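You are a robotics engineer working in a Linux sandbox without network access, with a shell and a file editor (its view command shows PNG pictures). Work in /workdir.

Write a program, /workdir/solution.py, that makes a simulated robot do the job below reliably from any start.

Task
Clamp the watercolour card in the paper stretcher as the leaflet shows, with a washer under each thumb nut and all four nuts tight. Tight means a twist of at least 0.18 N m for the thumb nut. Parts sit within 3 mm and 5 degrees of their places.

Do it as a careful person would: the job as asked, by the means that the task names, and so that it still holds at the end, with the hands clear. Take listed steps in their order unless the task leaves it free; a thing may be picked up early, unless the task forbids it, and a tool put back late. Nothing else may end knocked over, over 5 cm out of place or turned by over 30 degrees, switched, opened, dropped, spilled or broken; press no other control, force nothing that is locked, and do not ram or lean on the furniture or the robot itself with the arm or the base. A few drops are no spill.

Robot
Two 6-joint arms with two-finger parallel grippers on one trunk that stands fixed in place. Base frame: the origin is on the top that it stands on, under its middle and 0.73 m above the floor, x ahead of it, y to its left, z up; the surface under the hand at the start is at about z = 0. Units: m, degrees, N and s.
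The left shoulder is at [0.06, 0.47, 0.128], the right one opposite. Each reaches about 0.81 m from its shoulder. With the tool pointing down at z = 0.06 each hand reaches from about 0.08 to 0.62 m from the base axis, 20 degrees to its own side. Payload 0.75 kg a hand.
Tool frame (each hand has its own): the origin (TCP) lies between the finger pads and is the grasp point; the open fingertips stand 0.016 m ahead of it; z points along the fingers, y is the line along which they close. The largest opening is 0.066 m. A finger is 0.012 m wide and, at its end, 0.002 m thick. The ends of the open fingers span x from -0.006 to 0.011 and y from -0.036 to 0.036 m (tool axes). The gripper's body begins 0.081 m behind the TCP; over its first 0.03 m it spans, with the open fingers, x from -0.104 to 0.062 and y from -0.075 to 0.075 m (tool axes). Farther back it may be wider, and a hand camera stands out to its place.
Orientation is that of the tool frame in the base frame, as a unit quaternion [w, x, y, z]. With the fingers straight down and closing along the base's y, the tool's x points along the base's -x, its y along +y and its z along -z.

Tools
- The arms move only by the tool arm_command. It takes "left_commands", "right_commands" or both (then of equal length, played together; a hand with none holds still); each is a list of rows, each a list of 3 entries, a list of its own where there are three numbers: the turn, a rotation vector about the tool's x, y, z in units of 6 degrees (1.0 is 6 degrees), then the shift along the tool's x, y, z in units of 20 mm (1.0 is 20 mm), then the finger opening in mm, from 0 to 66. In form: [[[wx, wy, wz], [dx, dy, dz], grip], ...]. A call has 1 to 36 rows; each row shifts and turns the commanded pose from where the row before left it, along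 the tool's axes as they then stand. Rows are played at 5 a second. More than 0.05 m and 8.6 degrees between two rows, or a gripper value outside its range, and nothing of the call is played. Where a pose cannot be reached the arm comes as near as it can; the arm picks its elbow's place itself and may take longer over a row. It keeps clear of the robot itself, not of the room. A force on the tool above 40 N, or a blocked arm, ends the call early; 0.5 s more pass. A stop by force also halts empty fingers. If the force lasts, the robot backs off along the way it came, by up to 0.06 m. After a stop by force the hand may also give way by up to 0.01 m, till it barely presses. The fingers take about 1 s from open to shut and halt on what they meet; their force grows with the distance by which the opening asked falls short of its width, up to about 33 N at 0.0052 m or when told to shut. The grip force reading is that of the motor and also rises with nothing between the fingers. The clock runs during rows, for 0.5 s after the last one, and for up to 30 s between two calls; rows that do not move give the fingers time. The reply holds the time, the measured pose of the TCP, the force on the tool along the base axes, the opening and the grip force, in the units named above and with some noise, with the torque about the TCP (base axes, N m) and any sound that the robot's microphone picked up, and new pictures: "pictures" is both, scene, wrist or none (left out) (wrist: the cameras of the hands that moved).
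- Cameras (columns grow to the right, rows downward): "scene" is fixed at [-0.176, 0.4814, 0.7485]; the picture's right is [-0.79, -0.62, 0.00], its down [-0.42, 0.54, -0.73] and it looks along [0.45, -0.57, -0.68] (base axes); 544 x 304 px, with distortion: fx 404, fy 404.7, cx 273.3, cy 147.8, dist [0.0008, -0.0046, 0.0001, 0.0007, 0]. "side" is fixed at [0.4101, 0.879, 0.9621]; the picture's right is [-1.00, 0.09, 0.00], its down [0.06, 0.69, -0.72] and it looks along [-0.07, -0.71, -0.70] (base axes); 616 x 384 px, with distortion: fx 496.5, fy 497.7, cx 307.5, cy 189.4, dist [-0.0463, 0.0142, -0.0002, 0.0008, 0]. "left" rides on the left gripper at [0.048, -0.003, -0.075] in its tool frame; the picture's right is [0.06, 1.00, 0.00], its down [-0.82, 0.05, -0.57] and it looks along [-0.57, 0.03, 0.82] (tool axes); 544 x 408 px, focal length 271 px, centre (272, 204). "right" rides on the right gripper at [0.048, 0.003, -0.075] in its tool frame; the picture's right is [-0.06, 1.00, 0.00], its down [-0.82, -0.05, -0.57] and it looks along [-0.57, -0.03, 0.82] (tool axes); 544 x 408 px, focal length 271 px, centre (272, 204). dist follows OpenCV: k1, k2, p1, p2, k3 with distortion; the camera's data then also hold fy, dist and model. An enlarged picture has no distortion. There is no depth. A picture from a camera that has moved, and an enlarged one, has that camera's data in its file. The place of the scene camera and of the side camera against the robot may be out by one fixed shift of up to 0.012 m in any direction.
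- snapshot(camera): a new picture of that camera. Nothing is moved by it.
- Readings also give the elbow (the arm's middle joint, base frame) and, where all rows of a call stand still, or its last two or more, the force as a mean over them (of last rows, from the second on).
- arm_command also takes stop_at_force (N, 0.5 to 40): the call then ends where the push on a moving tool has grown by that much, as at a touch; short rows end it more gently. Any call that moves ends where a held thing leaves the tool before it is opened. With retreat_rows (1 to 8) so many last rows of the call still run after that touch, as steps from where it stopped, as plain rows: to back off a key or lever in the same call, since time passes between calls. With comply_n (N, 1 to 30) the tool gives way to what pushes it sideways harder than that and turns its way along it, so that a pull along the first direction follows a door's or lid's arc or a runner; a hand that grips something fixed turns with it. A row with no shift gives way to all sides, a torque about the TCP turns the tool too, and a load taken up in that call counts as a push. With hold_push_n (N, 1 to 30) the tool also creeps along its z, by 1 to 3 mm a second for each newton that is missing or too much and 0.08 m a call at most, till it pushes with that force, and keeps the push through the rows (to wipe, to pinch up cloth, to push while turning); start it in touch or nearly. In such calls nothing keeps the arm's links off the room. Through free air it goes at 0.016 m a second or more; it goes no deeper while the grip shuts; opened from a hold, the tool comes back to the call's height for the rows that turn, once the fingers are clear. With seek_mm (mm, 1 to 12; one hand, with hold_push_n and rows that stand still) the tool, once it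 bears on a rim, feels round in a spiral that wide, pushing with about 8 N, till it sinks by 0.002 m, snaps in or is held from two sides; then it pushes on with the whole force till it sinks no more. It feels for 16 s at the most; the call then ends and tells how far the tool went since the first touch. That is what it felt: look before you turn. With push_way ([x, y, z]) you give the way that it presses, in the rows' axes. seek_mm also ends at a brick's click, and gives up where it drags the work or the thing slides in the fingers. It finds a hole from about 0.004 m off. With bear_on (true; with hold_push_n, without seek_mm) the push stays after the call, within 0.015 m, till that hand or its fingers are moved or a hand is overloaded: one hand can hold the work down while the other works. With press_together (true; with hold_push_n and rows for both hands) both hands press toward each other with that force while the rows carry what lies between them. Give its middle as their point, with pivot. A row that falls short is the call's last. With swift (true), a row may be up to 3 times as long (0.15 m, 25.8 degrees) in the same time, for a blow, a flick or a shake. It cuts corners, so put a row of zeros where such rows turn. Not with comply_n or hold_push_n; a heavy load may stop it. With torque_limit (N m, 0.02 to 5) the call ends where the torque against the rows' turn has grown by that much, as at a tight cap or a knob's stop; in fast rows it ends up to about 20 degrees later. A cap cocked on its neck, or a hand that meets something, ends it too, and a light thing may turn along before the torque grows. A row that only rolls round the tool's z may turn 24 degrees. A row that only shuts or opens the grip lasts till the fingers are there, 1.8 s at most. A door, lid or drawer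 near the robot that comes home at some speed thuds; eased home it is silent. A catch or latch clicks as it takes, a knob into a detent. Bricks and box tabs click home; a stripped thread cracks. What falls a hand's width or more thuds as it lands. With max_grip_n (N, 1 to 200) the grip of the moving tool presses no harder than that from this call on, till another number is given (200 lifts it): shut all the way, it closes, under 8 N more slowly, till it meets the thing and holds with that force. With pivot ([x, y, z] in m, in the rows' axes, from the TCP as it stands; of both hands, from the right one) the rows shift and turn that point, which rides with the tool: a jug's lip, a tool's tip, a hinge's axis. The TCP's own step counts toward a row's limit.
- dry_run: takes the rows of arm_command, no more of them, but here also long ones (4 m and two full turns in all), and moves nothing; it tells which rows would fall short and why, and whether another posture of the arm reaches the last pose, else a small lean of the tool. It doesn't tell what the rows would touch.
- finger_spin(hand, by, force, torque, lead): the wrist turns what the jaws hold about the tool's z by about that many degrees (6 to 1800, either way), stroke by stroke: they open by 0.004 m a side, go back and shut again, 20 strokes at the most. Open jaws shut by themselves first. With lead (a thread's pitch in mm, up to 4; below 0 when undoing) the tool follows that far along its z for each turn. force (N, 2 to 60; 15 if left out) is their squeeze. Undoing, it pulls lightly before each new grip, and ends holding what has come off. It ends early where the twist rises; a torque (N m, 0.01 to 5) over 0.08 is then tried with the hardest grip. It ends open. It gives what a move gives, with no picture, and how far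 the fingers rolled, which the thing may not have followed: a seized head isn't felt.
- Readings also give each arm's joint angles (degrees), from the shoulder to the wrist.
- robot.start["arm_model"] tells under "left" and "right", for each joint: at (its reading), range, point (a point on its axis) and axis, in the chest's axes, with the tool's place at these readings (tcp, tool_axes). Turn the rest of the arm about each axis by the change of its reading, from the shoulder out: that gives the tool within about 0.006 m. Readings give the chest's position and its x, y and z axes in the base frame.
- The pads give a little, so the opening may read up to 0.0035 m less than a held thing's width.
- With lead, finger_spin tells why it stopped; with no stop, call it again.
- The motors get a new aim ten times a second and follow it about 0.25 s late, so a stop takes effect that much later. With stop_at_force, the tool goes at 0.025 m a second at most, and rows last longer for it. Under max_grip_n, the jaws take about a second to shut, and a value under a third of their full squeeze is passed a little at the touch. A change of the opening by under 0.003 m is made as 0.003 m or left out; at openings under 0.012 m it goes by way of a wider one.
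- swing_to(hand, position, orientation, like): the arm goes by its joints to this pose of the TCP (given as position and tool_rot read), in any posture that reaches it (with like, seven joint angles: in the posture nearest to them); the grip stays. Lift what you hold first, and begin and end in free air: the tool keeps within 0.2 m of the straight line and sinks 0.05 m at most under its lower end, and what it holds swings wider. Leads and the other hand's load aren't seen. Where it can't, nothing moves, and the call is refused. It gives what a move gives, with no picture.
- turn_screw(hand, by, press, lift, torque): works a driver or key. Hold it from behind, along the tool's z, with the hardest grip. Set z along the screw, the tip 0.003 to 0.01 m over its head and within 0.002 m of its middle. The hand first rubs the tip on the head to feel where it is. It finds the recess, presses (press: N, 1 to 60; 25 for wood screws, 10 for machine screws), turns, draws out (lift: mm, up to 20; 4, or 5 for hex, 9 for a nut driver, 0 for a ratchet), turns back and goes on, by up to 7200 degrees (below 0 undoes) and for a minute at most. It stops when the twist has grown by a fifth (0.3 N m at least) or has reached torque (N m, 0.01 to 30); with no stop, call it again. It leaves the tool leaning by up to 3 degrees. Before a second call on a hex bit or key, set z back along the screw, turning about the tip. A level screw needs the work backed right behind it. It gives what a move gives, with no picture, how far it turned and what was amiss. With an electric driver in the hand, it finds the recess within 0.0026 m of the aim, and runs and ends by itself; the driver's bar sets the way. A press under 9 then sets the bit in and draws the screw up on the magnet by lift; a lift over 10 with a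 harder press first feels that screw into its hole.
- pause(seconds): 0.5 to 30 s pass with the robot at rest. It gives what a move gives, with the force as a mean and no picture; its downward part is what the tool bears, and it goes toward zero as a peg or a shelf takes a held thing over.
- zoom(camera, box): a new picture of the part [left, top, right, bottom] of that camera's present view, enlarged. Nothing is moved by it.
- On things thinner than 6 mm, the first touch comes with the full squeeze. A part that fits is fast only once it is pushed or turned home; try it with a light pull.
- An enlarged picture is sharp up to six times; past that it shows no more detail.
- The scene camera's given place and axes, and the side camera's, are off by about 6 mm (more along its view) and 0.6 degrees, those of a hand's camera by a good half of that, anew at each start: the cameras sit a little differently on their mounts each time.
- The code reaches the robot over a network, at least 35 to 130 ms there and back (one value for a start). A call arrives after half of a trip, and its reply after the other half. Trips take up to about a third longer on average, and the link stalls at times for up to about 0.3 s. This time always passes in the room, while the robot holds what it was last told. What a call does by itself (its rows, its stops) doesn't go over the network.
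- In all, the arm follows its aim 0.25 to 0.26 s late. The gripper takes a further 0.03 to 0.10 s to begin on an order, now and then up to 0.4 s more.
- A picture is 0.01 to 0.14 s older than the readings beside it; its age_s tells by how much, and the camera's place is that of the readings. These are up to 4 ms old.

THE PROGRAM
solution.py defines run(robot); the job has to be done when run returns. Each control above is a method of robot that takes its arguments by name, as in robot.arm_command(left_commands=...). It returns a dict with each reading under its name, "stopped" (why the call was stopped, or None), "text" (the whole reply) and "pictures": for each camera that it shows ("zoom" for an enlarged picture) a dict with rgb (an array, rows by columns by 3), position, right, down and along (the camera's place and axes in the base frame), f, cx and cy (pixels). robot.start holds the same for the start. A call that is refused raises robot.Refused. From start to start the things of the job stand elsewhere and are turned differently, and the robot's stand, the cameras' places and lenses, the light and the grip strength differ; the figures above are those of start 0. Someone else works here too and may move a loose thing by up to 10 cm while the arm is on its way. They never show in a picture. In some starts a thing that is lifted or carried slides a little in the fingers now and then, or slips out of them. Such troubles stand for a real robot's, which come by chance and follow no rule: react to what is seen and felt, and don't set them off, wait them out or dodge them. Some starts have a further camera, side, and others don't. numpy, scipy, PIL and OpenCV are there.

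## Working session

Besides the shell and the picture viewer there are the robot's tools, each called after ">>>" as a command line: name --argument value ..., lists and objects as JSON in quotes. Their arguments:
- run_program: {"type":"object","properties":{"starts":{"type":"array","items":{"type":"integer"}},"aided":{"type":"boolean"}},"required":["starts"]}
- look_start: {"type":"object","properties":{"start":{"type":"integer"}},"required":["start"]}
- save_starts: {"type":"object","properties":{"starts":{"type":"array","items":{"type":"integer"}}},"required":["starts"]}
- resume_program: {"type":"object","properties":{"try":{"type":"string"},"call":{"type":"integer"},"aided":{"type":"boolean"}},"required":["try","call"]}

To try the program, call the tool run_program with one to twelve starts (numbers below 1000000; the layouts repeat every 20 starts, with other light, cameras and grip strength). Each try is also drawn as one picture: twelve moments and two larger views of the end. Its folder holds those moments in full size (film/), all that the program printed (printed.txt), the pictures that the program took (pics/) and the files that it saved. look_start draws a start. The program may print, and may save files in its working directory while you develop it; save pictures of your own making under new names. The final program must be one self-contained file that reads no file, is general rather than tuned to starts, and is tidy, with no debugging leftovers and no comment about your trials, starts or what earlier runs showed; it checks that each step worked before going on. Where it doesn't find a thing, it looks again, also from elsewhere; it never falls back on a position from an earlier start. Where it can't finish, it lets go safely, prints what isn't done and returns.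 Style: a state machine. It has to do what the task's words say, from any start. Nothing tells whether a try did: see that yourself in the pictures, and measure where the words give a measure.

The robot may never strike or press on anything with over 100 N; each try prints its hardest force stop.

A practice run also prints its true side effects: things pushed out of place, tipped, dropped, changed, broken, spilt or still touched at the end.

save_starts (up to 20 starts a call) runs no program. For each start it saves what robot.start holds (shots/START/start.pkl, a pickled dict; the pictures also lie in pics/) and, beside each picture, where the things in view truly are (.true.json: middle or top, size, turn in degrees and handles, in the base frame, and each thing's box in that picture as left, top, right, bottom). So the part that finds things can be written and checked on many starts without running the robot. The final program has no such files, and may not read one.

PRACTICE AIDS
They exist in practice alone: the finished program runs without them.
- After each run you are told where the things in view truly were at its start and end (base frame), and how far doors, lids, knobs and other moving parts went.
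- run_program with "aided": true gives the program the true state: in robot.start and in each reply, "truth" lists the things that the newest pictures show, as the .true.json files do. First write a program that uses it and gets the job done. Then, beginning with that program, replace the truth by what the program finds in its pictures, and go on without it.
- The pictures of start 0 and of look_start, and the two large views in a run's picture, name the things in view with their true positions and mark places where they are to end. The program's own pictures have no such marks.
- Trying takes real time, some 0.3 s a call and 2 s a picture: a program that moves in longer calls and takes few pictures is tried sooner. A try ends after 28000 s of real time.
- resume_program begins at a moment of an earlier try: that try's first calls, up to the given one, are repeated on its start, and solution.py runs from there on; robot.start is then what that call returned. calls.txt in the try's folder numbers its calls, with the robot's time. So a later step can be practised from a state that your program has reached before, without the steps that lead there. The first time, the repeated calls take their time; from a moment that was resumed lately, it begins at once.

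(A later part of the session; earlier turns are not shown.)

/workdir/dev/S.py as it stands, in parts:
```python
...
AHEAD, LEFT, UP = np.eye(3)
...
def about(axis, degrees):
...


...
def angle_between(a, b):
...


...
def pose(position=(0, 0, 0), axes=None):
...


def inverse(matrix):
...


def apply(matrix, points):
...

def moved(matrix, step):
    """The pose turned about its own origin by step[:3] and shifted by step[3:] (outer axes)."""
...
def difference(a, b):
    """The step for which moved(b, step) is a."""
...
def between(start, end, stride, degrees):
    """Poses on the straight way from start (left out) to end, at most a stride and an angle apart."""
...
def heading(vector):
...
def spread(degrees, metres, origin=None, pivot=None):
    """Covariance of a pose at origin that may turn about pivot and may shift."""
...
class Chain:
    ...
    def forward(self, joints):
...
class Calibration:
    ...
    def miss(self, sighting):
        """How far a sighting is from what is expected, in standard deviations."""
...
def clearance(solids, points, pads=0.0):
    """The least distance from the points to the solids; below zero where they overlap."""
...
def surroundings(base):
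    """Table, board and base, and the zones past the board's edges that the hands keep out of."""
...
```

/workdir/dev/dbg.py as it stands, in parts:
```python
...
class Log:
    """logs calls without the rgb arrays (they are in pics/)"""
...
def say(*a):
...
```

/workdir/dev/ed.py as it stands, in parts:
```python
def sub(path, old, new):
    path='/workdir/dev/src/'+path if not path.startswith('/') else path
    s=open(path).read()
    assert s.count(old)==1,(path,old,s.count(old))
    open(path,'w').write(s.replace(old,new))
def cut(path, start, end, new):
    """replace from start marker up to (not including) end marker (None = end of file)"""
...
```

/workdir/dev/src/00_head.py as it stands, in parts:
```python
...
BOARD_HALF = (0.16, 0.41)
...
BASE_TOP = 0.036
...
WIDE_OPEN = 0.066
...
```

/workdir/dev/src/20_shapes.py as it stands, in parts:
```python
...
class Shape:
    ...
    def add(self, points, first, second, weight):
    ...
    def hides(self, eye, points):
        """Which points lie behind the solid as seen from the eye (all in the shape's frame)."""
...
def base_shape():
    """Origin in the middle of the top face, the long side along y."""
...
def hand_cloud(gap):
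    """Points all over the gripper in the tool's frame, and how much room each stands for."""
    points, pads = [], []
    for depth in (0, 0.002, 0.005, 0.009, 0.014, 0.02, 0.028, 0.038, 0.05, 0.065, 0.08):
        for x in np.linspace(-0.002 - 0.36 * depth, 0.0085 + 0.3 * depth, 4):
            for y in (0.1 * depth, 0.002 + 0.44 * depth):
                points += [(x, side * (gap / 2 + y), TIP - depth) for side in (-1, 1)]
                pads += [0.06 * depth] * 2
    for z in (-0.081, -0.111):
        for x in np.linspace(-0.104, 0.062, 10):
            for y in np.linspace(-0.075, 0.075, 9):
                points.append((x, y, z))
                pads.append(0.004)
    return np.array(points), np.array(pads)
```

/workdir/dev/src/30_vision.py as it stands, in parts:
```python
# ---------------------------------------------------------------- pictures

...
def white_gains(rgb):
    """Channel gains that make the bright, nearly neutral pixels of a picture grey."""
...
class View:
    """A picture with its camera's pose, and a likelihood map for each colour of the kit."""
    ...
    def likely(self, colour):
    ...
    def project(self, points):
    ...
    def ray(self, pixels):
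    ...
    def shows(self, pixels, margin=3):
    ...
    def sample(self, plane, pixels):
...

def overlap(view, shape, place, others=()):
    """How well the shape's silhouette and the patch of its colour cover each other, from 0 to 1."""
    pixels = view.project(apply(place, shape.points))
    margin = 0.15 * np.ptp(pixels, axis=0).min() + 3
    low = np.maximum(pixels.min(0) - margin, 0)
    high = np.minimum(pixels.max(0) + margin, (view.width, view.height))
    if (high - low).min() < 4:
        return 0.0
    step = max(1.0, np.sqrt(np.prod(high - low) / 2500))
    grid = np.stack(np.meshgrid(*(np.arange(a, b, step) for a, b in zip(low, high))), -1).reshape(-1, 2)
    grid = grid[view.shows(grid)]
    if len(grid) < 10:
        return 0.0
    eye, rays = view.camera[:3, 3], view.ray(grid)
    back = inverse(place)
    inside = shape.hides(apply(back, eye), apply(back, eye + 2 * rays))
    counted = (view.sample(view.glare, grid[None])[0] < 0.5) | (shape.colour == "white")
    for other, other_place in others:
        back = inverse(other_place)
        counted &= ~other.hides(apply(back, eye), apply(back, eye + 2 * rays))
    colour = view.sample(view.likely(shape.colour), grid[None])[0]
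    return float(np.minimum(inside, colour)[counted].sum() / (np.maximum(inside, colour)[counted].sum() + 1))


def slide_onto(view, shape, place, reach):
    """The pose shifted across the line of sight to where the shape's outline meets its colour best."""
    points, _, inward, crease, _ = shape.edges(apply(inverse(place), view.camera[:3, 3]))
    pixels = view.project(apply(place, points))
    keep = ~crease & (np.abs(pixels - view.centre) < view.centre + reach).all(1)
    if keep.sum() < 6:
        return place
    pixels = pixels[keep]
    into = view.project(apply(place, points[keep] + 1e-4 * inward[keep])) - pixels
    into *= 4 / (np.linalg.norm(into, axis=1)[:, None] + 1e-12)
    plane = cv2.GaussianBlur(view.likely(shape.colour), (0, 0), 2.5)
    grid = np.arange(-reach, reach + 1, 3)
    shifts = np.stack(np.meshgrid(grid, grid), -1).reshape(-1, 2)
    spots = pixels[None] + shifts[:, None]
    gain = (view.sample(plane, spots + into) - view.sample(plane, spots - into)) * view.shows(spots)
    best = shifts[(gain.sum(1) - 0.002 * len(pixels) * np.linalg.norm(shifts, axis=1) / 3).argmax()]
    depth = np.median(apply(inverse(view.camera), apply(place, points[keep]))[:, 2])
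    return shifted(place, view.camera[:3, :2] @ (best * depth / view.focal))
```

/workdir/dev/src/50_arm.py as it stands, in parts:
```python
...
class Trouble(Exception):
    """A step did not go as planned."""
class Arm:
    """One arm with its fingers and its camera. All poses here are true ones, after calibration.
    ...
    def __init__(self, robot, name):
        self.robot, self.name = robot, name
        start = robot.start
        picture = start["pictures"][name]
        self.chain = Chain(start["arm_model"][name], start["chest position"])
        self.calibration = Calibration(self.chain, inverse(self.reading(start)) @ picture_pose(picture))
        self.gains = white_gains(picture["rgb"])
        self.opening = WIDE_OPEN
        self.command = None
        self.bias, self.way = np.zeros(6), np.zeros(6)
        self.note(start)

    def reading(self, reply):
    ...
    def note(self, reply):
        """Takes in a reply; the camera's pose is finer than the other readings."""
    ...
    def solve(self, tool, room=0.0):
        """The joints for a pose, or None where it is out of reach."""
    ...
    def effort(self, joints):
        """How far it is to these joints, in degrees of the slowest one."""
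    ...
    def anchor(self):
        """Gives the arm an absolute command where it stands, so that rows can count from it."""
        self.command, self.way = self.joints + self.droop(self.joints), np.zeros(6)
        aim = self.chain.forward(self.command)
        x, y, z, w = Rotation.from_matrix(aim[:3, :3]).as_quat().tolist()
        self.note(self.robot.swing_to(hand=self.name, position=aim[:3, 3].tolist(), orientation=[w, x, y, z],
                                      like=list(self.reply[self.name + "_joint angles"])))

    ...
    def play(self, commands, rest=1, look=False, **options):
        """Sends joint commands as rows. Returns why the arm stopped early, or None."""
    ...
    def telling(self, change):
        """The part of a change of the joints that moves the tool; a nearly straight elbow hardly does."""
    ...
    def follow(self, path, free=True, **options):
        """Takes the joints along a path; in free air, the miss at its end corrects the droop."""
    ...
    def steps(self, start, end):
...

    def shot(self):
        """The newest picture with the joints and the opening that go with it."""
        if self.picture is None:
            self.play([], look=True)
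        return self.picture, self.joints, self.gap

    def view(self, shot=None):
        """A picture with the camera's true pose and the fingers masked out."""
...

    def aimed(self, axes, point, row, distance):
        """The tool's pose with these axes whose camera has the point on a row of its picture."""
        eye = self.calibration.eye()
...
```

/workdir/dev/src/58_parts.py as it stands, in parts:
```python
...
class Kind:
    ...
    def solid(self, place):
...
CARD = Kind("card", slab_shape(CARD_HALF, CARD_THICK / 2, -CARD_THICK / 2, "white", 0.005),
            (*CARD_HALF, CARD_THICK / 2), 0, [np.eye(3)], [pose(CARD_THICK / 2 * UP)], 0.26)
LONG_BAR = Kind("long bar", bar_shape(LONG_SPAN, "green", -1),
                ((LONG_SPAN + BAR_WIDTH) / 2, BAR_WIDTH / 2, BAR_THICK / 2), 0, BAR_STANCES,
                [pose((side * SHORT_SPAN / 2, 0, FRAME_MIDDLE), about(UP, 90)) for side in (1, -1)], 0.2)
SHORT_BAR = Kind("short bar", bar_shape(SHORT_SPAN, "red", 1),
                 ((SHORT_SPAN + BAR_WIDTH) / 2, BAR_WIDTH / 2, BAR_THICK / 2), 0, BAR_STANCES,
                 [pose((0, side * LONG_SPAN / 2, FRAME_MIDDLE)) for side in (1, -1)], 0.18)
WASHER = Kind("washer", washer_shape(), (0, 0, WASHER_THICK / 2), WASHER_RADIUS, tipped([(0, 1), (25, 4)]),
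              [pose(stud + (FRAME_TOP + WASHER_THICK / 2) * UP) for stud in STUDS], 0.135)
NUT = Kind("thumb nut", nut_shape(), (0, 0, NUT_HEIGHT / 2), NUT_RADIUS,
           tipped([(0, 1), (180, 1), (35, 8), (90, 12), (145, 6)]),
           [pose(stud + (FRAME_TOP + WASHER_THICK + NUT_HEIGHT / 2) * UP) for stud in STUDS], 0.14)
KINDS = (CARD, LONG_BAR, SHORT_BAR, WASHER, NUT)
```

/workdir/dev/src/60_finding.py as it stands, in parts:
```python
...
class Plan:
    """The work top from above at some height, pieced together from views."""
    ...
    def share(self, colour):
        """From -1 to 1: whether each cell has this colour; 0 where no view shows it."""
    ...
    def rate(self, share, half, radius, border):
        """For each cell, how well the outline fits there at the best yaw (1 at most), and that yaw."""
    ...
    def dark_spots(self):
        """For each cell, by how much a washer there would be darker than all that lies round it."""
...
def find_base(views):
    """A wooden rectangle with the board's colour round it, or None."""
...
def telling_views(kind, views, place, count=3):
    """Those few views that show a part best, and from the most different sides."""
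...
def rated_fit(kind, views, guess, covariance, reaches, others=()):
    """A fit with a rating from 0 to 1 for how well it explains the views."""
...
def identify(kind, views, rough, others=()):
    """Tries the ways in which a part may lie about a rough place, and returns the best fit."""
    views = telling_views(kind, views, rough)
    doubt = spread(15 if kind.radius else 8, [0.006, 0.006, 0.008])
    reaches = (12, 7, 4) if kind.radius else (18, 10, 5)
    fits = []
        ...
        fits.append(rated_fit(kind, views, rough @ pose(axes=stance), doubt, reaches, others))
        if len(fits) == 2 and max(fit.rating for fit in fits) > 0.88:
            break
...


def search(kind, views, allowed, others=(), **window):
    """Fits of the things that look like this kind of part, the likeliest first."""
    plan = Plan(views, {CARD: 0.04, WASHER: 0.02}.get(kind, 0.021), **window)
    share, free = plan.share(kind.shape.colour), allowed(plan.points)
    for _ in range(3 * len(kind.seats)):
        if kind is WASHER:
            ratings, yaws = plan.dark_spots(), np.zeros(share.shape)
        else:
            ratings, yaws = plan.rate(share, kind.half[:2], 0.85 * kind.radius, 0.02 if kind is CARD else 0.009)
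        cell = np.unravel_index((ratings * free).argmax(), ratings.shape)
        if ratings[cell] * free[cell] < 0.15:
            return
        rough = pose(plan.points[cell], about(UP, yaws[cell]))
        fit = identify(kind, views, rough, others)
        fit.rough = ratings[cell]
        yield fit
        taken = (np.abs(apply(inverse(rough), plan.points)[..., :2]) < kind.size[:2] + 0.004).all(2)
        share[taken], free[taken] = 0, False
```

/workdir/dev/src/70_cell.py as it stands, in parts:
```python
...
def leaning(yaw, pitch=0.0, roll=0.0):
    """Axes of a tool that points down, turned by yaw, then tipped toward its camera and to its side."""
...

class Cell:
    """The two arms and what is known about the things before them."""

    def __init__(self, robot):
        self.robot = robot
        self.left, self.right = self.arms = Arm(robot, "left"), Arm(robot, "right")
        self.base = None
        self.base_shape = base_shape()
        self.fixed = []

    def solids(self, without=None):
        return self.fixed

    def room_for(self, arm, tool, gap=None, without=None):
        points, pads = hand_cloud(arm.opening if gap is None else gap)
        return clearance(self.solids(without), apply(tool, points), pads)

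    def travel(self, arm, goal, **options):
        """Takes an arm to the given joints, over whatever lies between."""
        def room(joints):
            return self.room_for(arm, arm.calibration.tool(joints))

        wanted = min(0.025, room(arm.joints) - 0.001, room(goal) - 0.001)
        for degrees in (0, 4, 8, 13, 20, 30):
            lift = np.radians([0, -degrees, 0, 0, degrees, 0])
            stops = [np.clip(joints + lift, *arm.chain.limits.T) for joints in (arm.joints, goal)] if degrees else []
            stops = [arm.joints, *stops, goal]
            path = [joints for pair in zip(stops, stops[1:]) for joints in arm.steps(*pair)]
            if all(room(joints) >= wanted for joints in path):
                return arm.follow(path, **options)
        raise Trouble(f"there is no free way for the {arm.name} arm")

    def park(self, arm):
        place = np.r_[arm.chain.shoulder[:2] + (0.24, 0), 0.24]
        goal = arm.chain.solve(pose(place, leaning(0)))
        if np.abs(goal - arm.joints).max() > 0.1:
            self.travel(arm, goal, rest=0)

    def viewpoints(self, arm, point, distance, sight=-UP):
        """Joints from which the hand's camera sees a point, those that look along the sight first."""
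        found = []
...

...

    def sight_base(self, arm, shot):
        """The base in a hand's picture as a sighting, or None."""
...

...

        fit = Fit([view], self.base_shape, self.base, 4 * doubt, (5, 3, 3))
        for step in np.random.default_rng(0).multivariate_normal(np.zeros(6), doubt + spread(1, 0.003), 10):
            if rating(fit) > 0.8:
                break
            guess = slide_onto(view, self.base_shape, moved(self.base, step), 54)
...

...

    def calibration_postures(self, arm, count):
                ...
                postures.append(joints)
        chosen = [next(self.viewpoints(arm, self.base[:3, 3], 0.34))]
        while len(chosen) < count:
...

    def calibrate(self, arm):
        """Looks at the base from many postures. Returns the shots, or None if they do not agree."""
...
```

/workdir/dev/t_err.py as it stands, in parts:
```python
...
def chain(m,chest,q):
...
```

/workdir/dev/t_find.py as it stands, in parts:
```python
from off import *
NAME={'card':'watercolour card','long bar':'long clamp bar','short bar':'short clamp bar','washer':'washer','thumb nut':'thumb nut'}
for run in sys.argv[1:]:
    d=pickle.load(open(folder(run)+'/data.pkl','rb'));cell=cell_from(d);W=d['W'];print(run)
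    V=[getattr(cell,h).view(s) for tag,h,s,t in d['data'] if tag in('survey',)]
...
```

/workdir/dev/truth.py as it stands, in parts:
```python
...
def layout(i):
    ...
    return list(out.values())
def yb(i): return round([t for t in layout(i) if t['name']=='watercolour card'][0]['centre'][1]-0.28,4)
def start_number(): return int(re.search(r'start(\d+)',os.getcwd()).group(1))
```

```bash
cd /workdir/dev; python3 - <<'EOF'
from ed import *
cut('30_vision.py','def overlap(','def slide_onto','''def overlap(view, shape, place, others=()):
    """How well the shape's silhouette and its colour cover each other near its outline, from 0 to 1."""
    pixels = view.project(apply(place, shape.points))
    margin = 0.004 * view.focal[0] / np.linalg.norm(place[:3, 3] - view.camera[:3, 3]) + 2
    low = np.maximum(pixels.min(0) - margin, 0)
    high = np.minimum(pixels.max(0) + margin, (view.width, view.height))
    if (high - low).min() < 4:
        return 0.0
    step = max(1.0, np.sqrt(np.prod(high - low) / 4000))
    grid = np.stack(np.meshgrid(*(np.arange(a, b, step) for a, b in zip(low, high))), -1)
    eye = view.camera[:3, 3]
    far = eye + 2 * view.ray(grid.reshape(-1, 2))

    def covered(solid, at):
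        return solid.hides(apply(inverse(at), eye), apply(inverse(at), far)).reshape(grid.shape[:2])

    inside = covered(shape, place)
    counted = (cv2.distanceTransform(np.uint8(~inside), cv2.DIST_L2, 3) <= margin / step + 0.5) & view.shows(grid)
    if shape.colour == "brass":
        counted &= view.sample(view.glare, grid) < 0.5
    for other, other_place in others:
        if np.linalg.norm(other_place[:3, 3] - eye) < np.linalg.norm(place[:3, 3] - eye) + 0.1:
            counted &= ~covered(other, other_place) | (other_place[2, 3] < place[2, 3])
    colour = view.sample(view.likely(shape.colour), grid)
    return float(np.minimum(inside, colour)[counted].sum() / (np.maximum(inside, colour)[counted].sum() + 1))


''')
cut('60_finding.py','def search(',None,'''def search(kind, views, allowed, others=(), **window):
    """Fits of the things that look like this kind of part, the likeliest first."""
    plan = Plan(views, 0.04 if kind is CARD else 0.02, **window)
    if kind is WASHER:
        ratings, yaws = plan.dark_spots(), np.zeros(plan.points.shape[:2])
    else:
        ratings, yaws = plan.rate(plan.share(kind.shape.colour), kind.half[:2], 0.85 * kind.radius,
                                  0.02 if kind is CARD else 0.009)
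    ratings = ratings * allowed(plan.points)
    for _ in range(3 * len(kind.seats)):
        cell = np.unravel_index(ratings.argmax(), ratings.shape)
        if ratings[cell] < (0.12 if kind is NUT else 0.3):
            return
        rough = pose(plan.points[cell], about(UP, yaws[cell]))
        yield identify(kind, views, rough, others)
        ratings[(np.abs(apply(inverse(rough), plan.points)[..., :2]) < kind.size[:2] + 0.008).all(2)] = 0


''')
sub('60_finding.py','''    views = telling_views(kind, views, rough)
    doubt = spread(15 if kind.radius else 8, [0.006, 0.006, 0.008])
''','''    views = telling_views(kind, views, rough)
    doubt = spread({NUT: 15, CARD: (1, 1, 5)}.get(kind, 6), [0.006, 0.006, 0.008])
''')
sub('60_finding.py',"if len(fits) == 2 and max(fit.rating for fit in fits) > 0.88:","if len(fits) == 2 and max(fit.rating for fit in fits) > 0.9:")
open('src/58_parts.py','a').write('''class Part:
    """One part: where it was last seen, and how far along it is."""

    def __init__(self, kind, place):
        self.kind, self.place = kind, place
        self.covariance = spread(5, 0.004)
        self.seat = None
        self.tight = False


''')
sub('20_shapes.py','pads.append(0.004)','pads.append(0.007)')
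sub('50_arm.py','''        self.note(start)
''','''        self.sightings = []
        self.part = self.grip = None
        self.note(start)
        self.frame = self.view()
''')
sub('50_arm.py','''    def aimed(''','''    def sees(self, tool, points):
        """Which points the camera would show past the open fingers with the tool in this pose."""
        local = apply(inverse(tool @ self.calibration.eye()), points)
        return self.frame.shows(self.frame.project(apply(self.frame.camera, local)), 8)

    def aimed(''')
sub('50_arm.py','''    def shot(self):''','''    def miss(self, target, marks):
        """How far the worst of some points of the tool is from its place: sideways, and in height."""
        off = apply(target, marks) - apply(self.tool, marks)
        return np.hypot(off[:, 0], off[:, 1]).max(), np.abs(off[:, 2]).max()

    def settle(self, target, marks, sideways=0.0007, height=0.002, tries=6):
        """Nudges the tool until those points of it are in their places."""
        goal = self.solve(target, -1.0)
        if goal is None:
            raise Trouble(f"the {self.name} arm cannot reach that far")
        for attempt in range(tries):
            if np.all(np.divide(self.miss(target, marks), (sideways, height)) < 1 + 0.12 * attempt):
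                return
            self.follow([self.joints + self.telling(goal - self.joints)], look=True)

    def set_fingers(self, opening, **options):
        """Opens or shuts the fingers where the hand stands."""
        self.opening = opening
        return self.play([], rest=2, **options)

    def shot(self):''')
cut('70_cell.py','class Cell:','    def sight_base(','''class Cell:
    """The two arms and what is known about the things before them."""

    def __init__(self, robot):
        self.robot = robot
        self.left, self.right = self.arms = Arm(robot, "left"), Arm(robot, "right")
        self.base = None
        self.base_shape = base_shape()
        self.fixed = []
        self.parts = []

    def lying(self, without=None):
        return [part for part in self.parts if part is not without and all(part is not arm.part for arm in self.arms)]

    def solids(self, without=None):
        return self.fixed + [part.kind.solid(part.place) for part in self.lying(without)]

    def screens(self, without=None):
        """The shapes that may hide a part from a camera."""
        return [(self.base_shape, self.base)] + [(part.kind.shape, part.place) for part in self.lying(without)]

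    def room_for(self, arm, tool, solids=None):
        """How far a hand in this pose, and what it holds, stay from everything else."""
        points, pads = hand_cloud(round(max(arm.opening, arm.gap), 3))
        if arm.part:
            load = apply(arm.grip, arm.part.kind.cloud)
            points, pads = np.r_[points, load], np.r_[pads, np.zeros(len(load))]
        return clearance(solids or self.solids(), apply(tool, points), pads)

    def route(self, arm, goal):
        """A path of joints to the goal that climbs over whatever lies between."""
        solids = self.solids()
        ends = [arm.tool, arm.calibration.tool(goal)]
        rooms = [self.room_for(arm, end, solids) - 0.002 for end in ends]

        def clear(joints):
            tool = arm.calibration.tool(joints)
            away = [np.linalg.norm(difference(tool, end) * (0.1, 0.1, 0.1, 1, 1, 1)) for end in ends]
            return self.room_for(arm, tool, solids) >= min(0.03, *(np.add(rooms, 0.3 * np.array(away))))

        for degrees in (0, 3, 6, 10, 15, 22, 30):
            lift = np.radians([0, -degrees, 0, 0, degrees, 0])
            stops = [np.clip(joints + lift, *arm.chain.limits.T) for joints in (arm.joints, goal)] if degrees else []
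            stops = [arm.joints, *stops, goal]
            path = [joints for pair in zip(stops, stops[1:]) for joints in arm.steps(*pair)]
            if all(clear((before + after) / 2) and clear(after) for before, after in zip([arm.joints] + path, path)):
                return path
        raise Trouble(f"there is no free way for the {arm.name} arm")

    def travel(self, arm, goal, **options):
        """Takes an arm to the given joints, once the other one is out of its way."""
        for other in self.arms:
            if other is not arm and not other.part:
                self.park(other)
        self.go(arm, goal, **options)

    def go(self, arm, goal, **options):
        if not arm.anchored:
            arm.anchor()
        arm.bias = np.zeros(6)
        if arm.follow(self.route(arm, goal), **options):
            raise Trouble(f"the {arm.name} arm was stopped on its way")

    def park(self, arm):
        goal = arm.chain.solve(pose(np.r_[arm.chain.shoulder[:2] + (0.24, 0), 0.24], leaning(0)))
        if np.abs(goal - arm.joints).max() > 0.1:
            self.go(arm, goal, rest=0)

    def viewpoints(self, arm, point, distance, pitches=(-35, -15, 5, 25, 45)):
        """Joints, tool poses and lines of sight with which the hand's camera looks at a point."""
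        for yaw, pitch in product(range(-180, 180, 20), pitches):
            tool = arm.aimed(leaning(yaw, pitch), point, -0.4, distance)
            joints = arm.solve(tool, 3)
            if joints is not None:
                yield joints, tool, point - apply(tool, arm.calibration.eye()[:3, 3])

    def viewpoint(self, arm, points, distance, unlike=(), screens=()):
        """The joints for a clear view of some points, from another side than the given sights; or None."""
        middle, options = points.mean(0), []
        for joints, tool, sight in self.viewpoints(arm, middle, distance):
            cost = (100 * (1 - arm.sees(tool, points).mean()) + 0.4 * abs(angle_between(sight, -UP) - 25)
                    + 0.1 * arm.effort(joints) + sum(max(0, 50 - angle_between(sight, other)) for other in unlike))
            options.append((cost, joints, tool, middle - sight))
        best = (np.inf, None)
        for cost, joints, tool, eye in sorted(options, key=lambda option: option[0]):
            if cost < best[0] and self.room_for(arm, tool) > 0.015:
                hidden = [shape.hides(apply(inverse(at), eye), apply(inverse(at), points)) for shape, at in screens]
                best = min(best, (cost + 100 * np.any(hidden, 0).mean(), joints), key=lambda option: option[0])
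        return best[1]

''')
sub('70_cell.py',"chosen = [next(self.viewpoints(arm, self.base[:3, 3], 0.34))]","chosen = [self.viewpoint(arm, apply(self.base, self.base_shape.points), 0.36)]")
sub('50_arm.py','''        self.command = None
''','''        self.command, self.anchored = None, False
''')
sub('50_arm.py','''        aim = self.chain.forward(self.command)
        x, y''','''        self.anchored = True
        aim = self.chain.forward(self.command)
        x, y''')
sub('50_arm.py','''np.zeros(6)
                return cause''','''np.zeros(6)
                self.anchored = False
                return cause''')
open('src/72_eyes.py','w').write('''# ---------------------------------------------------------------- keeping track of the parts

class Lookout:
    """Finds the parts with the hands' cameras and keeps the cell's list of them true."""

    def __init__(self, cell):
        self.cell = cell
        self.lookalikes = []

    def allowed(self, kind, without=None):
        """A test for the places where a part of this kind may yet turn up."""
        cell = self.cell
        taken = [(inverse(part.place), part.kind.size[:2] + 0.009 * (kind is WASHER))
                 for part in cell.lying(without) if part.kind is not CARD or kind is CARD]
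        taken += [(inverse(place), other.size[:2]) for other, place in self.lookalikes if other is kind]

        def test(points):
            x, y, _ = np.moveaxis(apply(inverse(cell.base), points), -1, 0)
            free = (x > -0.29) & (x < BOARD_HALF[0] + 0.03) & (y > -0.58) & (y < np.where(x < -0.17, 0.5, 0.42))
            for arm in cell.arms:
                free &= np.linalg.norm(points[..., :2] - arm.chain.shoulder[:2], axis=-1) > 0.1
            for back, size in taken:
                free &= (np.abs(apply(back, points)[..., :2]) > size).any(-1)
            return free
        return test

    def missing(self, kind):
        return len(kind.seats) - sum(part.kind is kind for part in self.cell.parts)

    def gather(self, views):
        """Adds to the list what the views show of the parts that are missing from it."""
        for kind in (CARD, LONG_BAR, SHORT_BAR, NUT, WASHER):
            if self.missing(kind) > 0:
                for fit in search(kind, views, self.allowed(kind), self.cell.screens()):
                    say('   gather',kind.name,fit.place[:3,3]*1000,'%.2f'%fit.rating)
                    if fit.rating > 0.6 and self.allowed(kind)(fit.place[:3, 3]):
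                        self.cell.parts.append(Part(kind, fit.place))
                    if not self.missing(kind):
                        break

    def survey(self, views=()):
        """Looks over the whole work top, and once more from elsewhere if a part is still missing."""
        cell, views = self.cell, list(views)
        spots = apply(cell.base, [(x, y, -0.02) for x in np.arange(-0.28, 0.19, 0.02) for y in np.arange(-0.57, 0.5, 0.02)])
        spots = spots[self.allowed(CARD)(spots) | (np.abs(apply(inverse(cell.base), spots)[:, 1]) < 0.4)]

        def cover(shown, eye):
            sight = eye - spots
            return shown * (sight[:, 2] / np.linalg.norm(sight, axis=1)) ** 3

        covered = sum(cover(view.shows(view.project(spots)), view.camera[:3, 3]) for view in views)
        for wanted in (0.6, 1.8):
            for arm in sorted(cell.arms, key=lambda arm: abs(arm.tool[1, 3])):
                mine = spots[:, 1] * arm.chain.side > -0.02
                options = [(joints, cover(arm.sees(tool, spots), point - sight))
                           for point in spots[mine][::53] for joints, tool, sight in cell.viewpoints(arm, point, 0.35, (0, 20))
                           if cell.room_for(arm, tool, cell.fixed) > 0.06]
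                for _ in range(6):
                    gains = [np.minimum(gain, np.maximum(wanted - covered, 0))[mine].sum() for _, gain in options]
                    best = np.argmax([gain * (1 - arm.effort(joints) / 400) for gain, (joints, _) in zip(gains, options)])
                    if gains[best] < 4:
                        break
                    joints, gain = options.pop(best)
                    arm.opening = WIDE_OPEN
                    cell.travel(arm, joints, look=True)
                    views.append(arm.view())
                    covered = covered + gain
            self.gather(views)
            if not any(self.missing(kind) for kind in KINDS):
                return

    def close_views(self, arm, kind, place, without, count=2, unlike=()):
        cell, views, sights = self.cell, [], list(unlike)
        points = apply(place, kind.cloud)
        for _ in range(count):
            for distance in kind.distance * np.array([1, 1.3, 1.7]):
                joints = cell.viewpoint(arm, points, distance, sights, cell.screens(without))
                if joints is not None:
                    arm.opening = WIDE_OPEN
                    cell.travel(arm, joints, look=True)
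                    views.append(arm.view())
                    sights.append(place[:3, 3] - views[-1].camera[:3, 3])
                    break
        return views

    def inspect(self, arm, part):
        """Takes a close look at a part from two sides; follows it if it has been moved."""
        cell, kind = self.cell, part.kind
        for _ in range(3):
            views = self.close_views(arm, kind, part.place, part)
            if not views:
                break
            rough = pose(part.place[:3, 3], about(UP, heading(part.place[:3, 0])))
            fit = identify(kind, views, rough, cell.screens(part))
            alone = [rated_fit(kind, [view], fit.place, spread(0.5, 0.0007), (3,), cell.screens(part)).rating for view in views]
            say('   inspect',kind.name,fit.place[:3,3]*1000,'tilt %.0f'%angle_between(fit.place[:3,2],UP),'%.2f'%fit.rating,np.array(alone))
            if fit.rating > 0.68 and alone[-1] > 0.55:
                part.place, part.covariance = fit.place, fit.covariance
                return
            window = {"middle": part.place[:2, 3], "reach": [0.13 + kind.size.max()] * 2}
            fit = next((fit for fit in search(kind, views[-1:], self.allowed(kind, part), cell.screens(part), **window)
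                        if fit.rating > 0.6), None)
            if fit is None:
                break
            part.place = fit.place
        cell.parts.remove(part)
        if kind is WASHER:
            self.lookalikes = self.lookalikes[-5:] + [(kind, part.place)]
        raise Trouble(f"a {kind.name} is not where it was seen")


''')
EOF
cat > x5.py <<'EOF'
import sys; sys.path.insert(0,'/workdir/dev')
from dbg import *
import truth
NAME={'card':'watercolour card','long bar':'long clamp bar','short bar':'short clamp bar','washer':'washer','thumb nut':'thumb nut'}
def run(robot):
    robot=Log(robot);K=truth.start_number();t0=time.time()
    cell=Cell(robot);st=robot.start
    fixed=[View(st['pictures'][c],white_gains(st['pictures'][c]['rgb'])) for c in('scene','side') if c in st['pictures']]
    cell.base=find_base(fixed+[a.view() for a in cell.arms]);cell.fixed=surroundings(cell.base)
    W=cell.base@inverse(pose([0.36,truth.yb(K),BASE_TOP]))
    views=[];data=[]
    for a in cell.arms:
        shots=cell.calibrate(a)
        say(a.name,shots is not None,np.array([a.calibration.miss(s) for s in a.sightings]),time.time()-t0)
        views+=[a.view(s) for s in shots or []]
    eyes=Lookout(cell);n=robot.n;eyes.survey(views);say('survey calls',robot.n-n,time.time()-t0)
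    def report(p,tag):
        T=[t for t in truth.layout(K) if t['name']==NAME[p.kind.name]]
        q=apply(inverse(W),p.place[:3,3]);t=min(T,key=lambda t:np.linalg.norm(q-t['centre']))
        say(tag,p.kind.name,1000*(q-t['centre']),'tilt %.0f/%d'%(angle_between(p.place[:3,2],UP),t['tilt']),robot.n)
    for p in cell.parts: report(p,'S')
    pickle.dump(dict(W=W,base=cell.base,K=K,cal={a.name:a.calibration.errors for a in cell.arms},start=st,parts=[(p.kind.name,p.place) for p in cell.parts]),open('data.pkl','wb'))
    for p in sorted(cell.parts,key=lambda p:p.place[1,3]):
        a=cell.left if p.place[1,3]>0 else cell.right
        try: eyes.inspect(a,p);report(p,'I')
        except Trouble as e: say('TROUBLE',e)
    say('time',time.time()-t0,a.reply['time_s'])
EOF
python3 build.py x5.py
```

```text
(no output)
```

>>> run_program --starts '[11,12,14,15]'

```text
start 11: the program ran to its end; ended at 266 s after 66 calls; force stops 0; side effects: none; picture: runs/013_start11/film.png
truly, at the start (base frame, m): watercolour card middle [0.42, 0.172, 0.041], turned -90.0 degrees; long clamp bar middle [0.18, -0.152, 0.01], turned 93.0 degrees; short clamp bar middle [0.36, -0.413, 0.02], turned 0.0 degrees; long clamp bar middle [0.36, -0.353, 0.02], turned 0.0 degrees; short clamp bar middle [0.384, -0.543, 0.014], turned 170.0 degrees; washer middle [0.3, 0.257, 0.022], turned -90.0 degrees; washer middle [0.3, 0.2, 0.022], turned -90.0 degrees; washer middle [0.3, 0.143, 0.022], turned -90.0 degrees; washer middle [0.3, 0.086, 0.022], turned -90.0 degrees; thumb nut middle [0.185, 0.259, 0.012], turned -86.0 degrees; thumb nut middle [0.189, 0.177, 0.01], turned 71.0 degrees; thumb nut middle [0.504, -0.03, 0.02], turned -74.0 degrees; thumb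 nut middle [0.232, 0.056, 0.02], turned 135.0 degrees; stretcher base middle [0.36, -0.108, 0.041], turned -90.0 degrees; stretcher parts board middle [0.36, -0.108, 0.02], turned -90.0 degrees; brush handle middle [0.33, 0.367, 0.053], turned -90.0 degrees
truly, at the end (base frame, m): watercolour card middle [0.42, 0.172, 0.041], turned -90.0 degrees; long clamp bar middle [0.18, -0.152, 0.01], turned 93.0 degrees; short clamp bar middle [0.36, -0.413, 0.02], turned 0.0 degrees; long clamp bar middle [0.36, -0.353, 0.02], turned 0.0 degrees; short clamp bar middle [0.384, -0.543, 0.014], turned 170.0 degrees; washer middle [0.3, 0.257, 0.022], turned -90.0 degrees; washer middle [0.3, 0.2, 0.022], turned -90.0 degrees; washer middle [0.3, 0.143, 0.022], turned -90.0 degrees; washer middle [0.3, 0.086, 0.022], turned -90.0 degrees; thumb nut middle [0.185, 0.259, 0.012], turned -86.0 degrees; thumb nut middle [0.189, 0.177, 0.01], turned 71.0 degrees; thumb nut middle [0.504, -0.03, 0.02], turned -74.0 degrees; thumb nut middle [0.232, 0.056, 0.02], turned 135.0 degrees; brush head middle [0.25, 0.367, 0.041], turned -90.0 degrees; brush handle middle [0.33, 0.367, 0.053], turned -90.0 degrees; blotting block middle [0.25, 0.527, 0.023], turned -90.0 degrees

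start 12: the program crashed; ended at 99 s after 27 calls; force stops 0; side effects: none; picture: runs/013_start12/film.png
truly, at the start (base frame, m): watercolour card middle [0.42, 0.272, 0.041], turned -90.0 degrees; long clamp bar middle [0.36, -0.193, 0.02], turned 0.0 degrees; short clamp bar middle [0.36, -0.313, 0.02], turned 0.0 degrees; long clamp bar middle [0.36, -0.253, 0.02], turned 0.0 degrees; short clamp bar middle [0.307, -0.428, 0.018], turned 58.0 degrees; washer middle [0.3, 0.357, 0.022], turned -90.0 degrees; washer middle [0.3, 0.3, 0.022], turned -90.0 degrees; washer middle [0.3, 0.243, 0.022], turned -90.0 degrees; washer middle [0.3, 0.186, 0.022], turned -90.0 degrees; thumb nut middle [0.24, 0.316, 0.02], turned -74.0 degrees; thumb nut middle [0.178, 0.072, 0.008], turned 30.0 degrees; thumb nut middle [0.147, 0.351, 0.008], turned 162.0 degrees; thumb nut middle [0.513, 0.274, 0.02], turned -2.0 degrees; brush handle middle [0.33, 0.467, 0.053], turned -90.0 degrees; brush head middle [0.25, 0.467, 0.041], turned -90.0 degrees; water pot middle [0.33, 0.547, 0.036], turned -90.0 degrees
truly, at the end (base frame, m): watercolour card middle [0.42, 0.272, 0.041], turned -90.0 degrees; long clamp bar middle [0.36, -0.193, 0.02], turned 0.0 degrees; short clamp bar middle [0.36, -0.313, 0.02], turned 0.0 degrees; long clamp bar middle [0.36, -0.253, 0.02], turned 0.0 degrees; short clamp bar middle [0.307, -0.428, 0.018], turned 58.0 degrees; washer middle [0.3, 0.357, 0.022], turned -90.0 degrees; washer middle [0.3, 0.3, 0.022], turned -90.0 degrees; washer middle [0.3, 0.243, 0.022], turned -90.0 degrees; washer middle [0.3, 0.186, 0.022], turned -90.0 degrees; thumb nut middle [0.24, 0.316, 0.02], turned -74.0 degrees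; thumb nut middle [0.178, 0.072, 0.008], turned 30.0 degrees; thumb nut middle [0.147, 0.351, 0.008], turned 162.0 degrees; thumb nut middle [0.513, 0.274, 0.02], turned -2.0 degrees; brush handle middle [0.33, 0.467, 0.053], turned -90.0 degrees; brush head middle [0.25, 0.467, 0.041], turned -90.0 degrees; water pot middle [0.33, 0.547, 0.036], turned -90.0 degrees
Traceback (most recent call last):
  File "solution.py", line 1359, in run
    eyes=Lookout(cell);n=robot.n;eyes.survey(views);say('survey calls',robot.n-n,time.time()-t0)
                                 ~~~~~~~~~~~^^^^^^^
  File "solution.py", line 1297, in survey
    cell.travel(arm, joints, look=True)
    ~~~~~~~~~~~^^^^^^^^^^^^^^^^^^^^^^^^
  File "solution.py", line 1143, in travel
    self.park(other)
    ~~~~~~~~~^^^^^^^
  File "solution.py", line 1156, in park
    self.go(arm, goal, rest=0)
    ~~~~~~~^^^^^^^^^^^^^^^^^^^
  File "solution.py", line 1150, in go
    if arm.follow(self.route(arm, goal), **options):
                  ~~~~~~~~~~^^^^^^^^^^^
  File "solution.py", line 1137, in route
    raise Trouble(f"there is no free way for the {arm.name} arm")
<run_path>.Trouble: there is no free way for the right arm

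start 14: the program ran to its end; ended at 234 s after 57 calls; force stops 0; side effects: none; picture: runs/013_start14/film.png
truly, at the start (base frame, m): watercolour card middle [0.42, 0.222, 0.041], turned -90.0 degrees; long clamp bar middle [0.36, -0.243, 0.02], turned 0.0 degrees; short clamp bar middle [0.329, -0.497, 0.008], turned 171.0 degrees; long clamp bar middle [0.35, -0.337, 0.02], turned 6.0 degrees; short clamp bar middle [0.283, -0.411, 0.02], turned -174.0 degrees; washer middle [0.3, 0.307, 0.022], turned -90.0 degrees; washer middle [0.3, 0.25, 0.022], turned -90.0 degrees; washer middle [0.3, 0.193, 0.022], turned -90.0 degrees; washer middle [0.3, 0.136, 0.022], turned -90.0 degrees; thumb nut middle [0.217, 0.153, 0.02], turned 1.0 degrees; thumb nut middle [0.502, 0.044, 0.02], turned -101.0 degrees; thumb nut middle [0.189, 0.331, 0.01], turned -110.0 degrees; thumb nut middle [0.21, 0.107, 0.02], turned 150.0 degrees; stretcher base middle [0.36, -0.058, 0.041], turned -90.0 degrees; stretcher parts board middle [0.36, -0.058, 0.02], turned -90.0 degrees; brush handle middle [0.33, 0.417, 0.053], turned -90.0 degrees
truly, at the end (base frame, m): watercolour card middle [0.42, 0.222, 0.041], turned -90.0 degrees; long clamp bar middle [0.36, -0.243, 0.02], turned 0.0 degrees; short clamp bar middle [0.329, -0.497, 0.008], turned 171.0 degrees; long clamp bar middle [0.35, -0.337, 0.02], turned 6.0 degrees; short clamp bar middle [0.283, -0.411, 0.02], turned -174.0 degrees; washer middle [0.3, 0.307, 0.022], turned -90.0 degrees; washer middle [0.3, 0.25, 0.022], turned -90.0 degrees; washer middle [0.3, 0.193, 0.022], turned -90.0 degrees; washer middle [0.3, 0.136, 0.022], turned -90.0 degrees; thumb nut middle [0.217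, 0.153, 0.02], turned 1.0 degrees; thumb nut middle [0.502, 0.044, 0.02], turned -101.0 degrees; thumb nut middle [0.189, 0.331, 0.01], turned -110.0 degrees; thumb nut middle [0.21, 0.107, 0.02], turned 150.0 degrees; brush head middle [0.25, 0.417, 0.041], turned -90.0 degrees; brush handle middle [0.33, 0.417, 0.053], turned -90.0 degrees; water pot lid middle [0.25, 0.497, 0.018], turned -90.0 degrees

start 15: the program ran to its end; ended at 263 s after 63 calls; force stops 0; side effects: none; picture: runs/013_start15/film.png
truly, at the start (base frame, m): watercolour card middle [0.42, 0.222, 0.041], turned -90.0 degrees; long clamp bar middle [0.409, -0.489, 0.015], turned -171.0 degrees; short clamp bar middle [0.339, -0.38, 0.02], turned -180.0 degrees; long clamp bar middle [0.296, -0.301, 0.02], turned -2.0 degrees; short clamp bar middle [0.36, -0.423, 0.02], turned 0.0 degrees; washer middle [0.3, 0.307, 0.022], turned -90.0 degrees; washer middle [0.3, 0.25, 0.022], turned -90.0 degrees; washer middle [0.3, 0.193, 0.022], turned -90.0 degrees; washer middle [0.3, 0.136, 0.022], turned -90.0 degrees; thumb nut middle [0.493, 0.1, 0.02], turned -65.0 degrees; thumb nut middle [0.159, 0.241, 0.008], turned 177.0 degrees; thumb nut middle [0.184, 0.06, 0.008], turned 80.0 degrees; thumb nut middle [0.162, 0.175, 0.008], turned -144.0 degrees; stretcher base middle [0.36, -0.058, 0.041], turned -90.0 degrees; stretcher parts board middle [0.36, -0.058, 0.02], turned -90.0 degrees; brush handle middle [0.33, 0.417, 0.053], turned -90.0 degrees
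truly, at the end (base frame, m): watercolour card middle [0.42, 0.222, 0.041], turned -90.0 degrees; long clamp bar middle [0.409, -0.489, 0.015], turned -171.0 degrees; short clamp bar middle [0.339, -0.38, 0.02], turned -180.0 degrees; long clamp bar middle [0.296, -0.301, 0.02], turned -2.0 degrees; short clamp bar middle [0.36, -0.423, 0.02], turned 0.0 degrees; washer middle [0.3, 0.307, 0.022], turned -90.0 degrees; washer middle [0.3, 0.25, 0.022], turned -90.0 degrees; washer middle [0.3, 0.193, 0.022], turned -90.0 degrees; washer middle [0.3, 0.136, 0.022], turned -90.0 degrees; thumb nut middle [0.493, 0.1, 0.02], turned -65.0 degrees; thumb nut middle [0.159, 0.241, 0.008], turned 177.0 degrees; thumb nut middle [0.184, 0.06, 0.008], turned 80.0 degrees; thumb nut middle [0.162, 0.175, 0.008], turned -144.0 degrees; brush handle middle [0.33, 0.417, 0.053], turned -90.0 degrees; brush head middle [0.25, 0.417, 0.041], turned -90.0 degrees; water pot lid middle [0.25, 0.497, 0.018], turned -90.0 degrees
```

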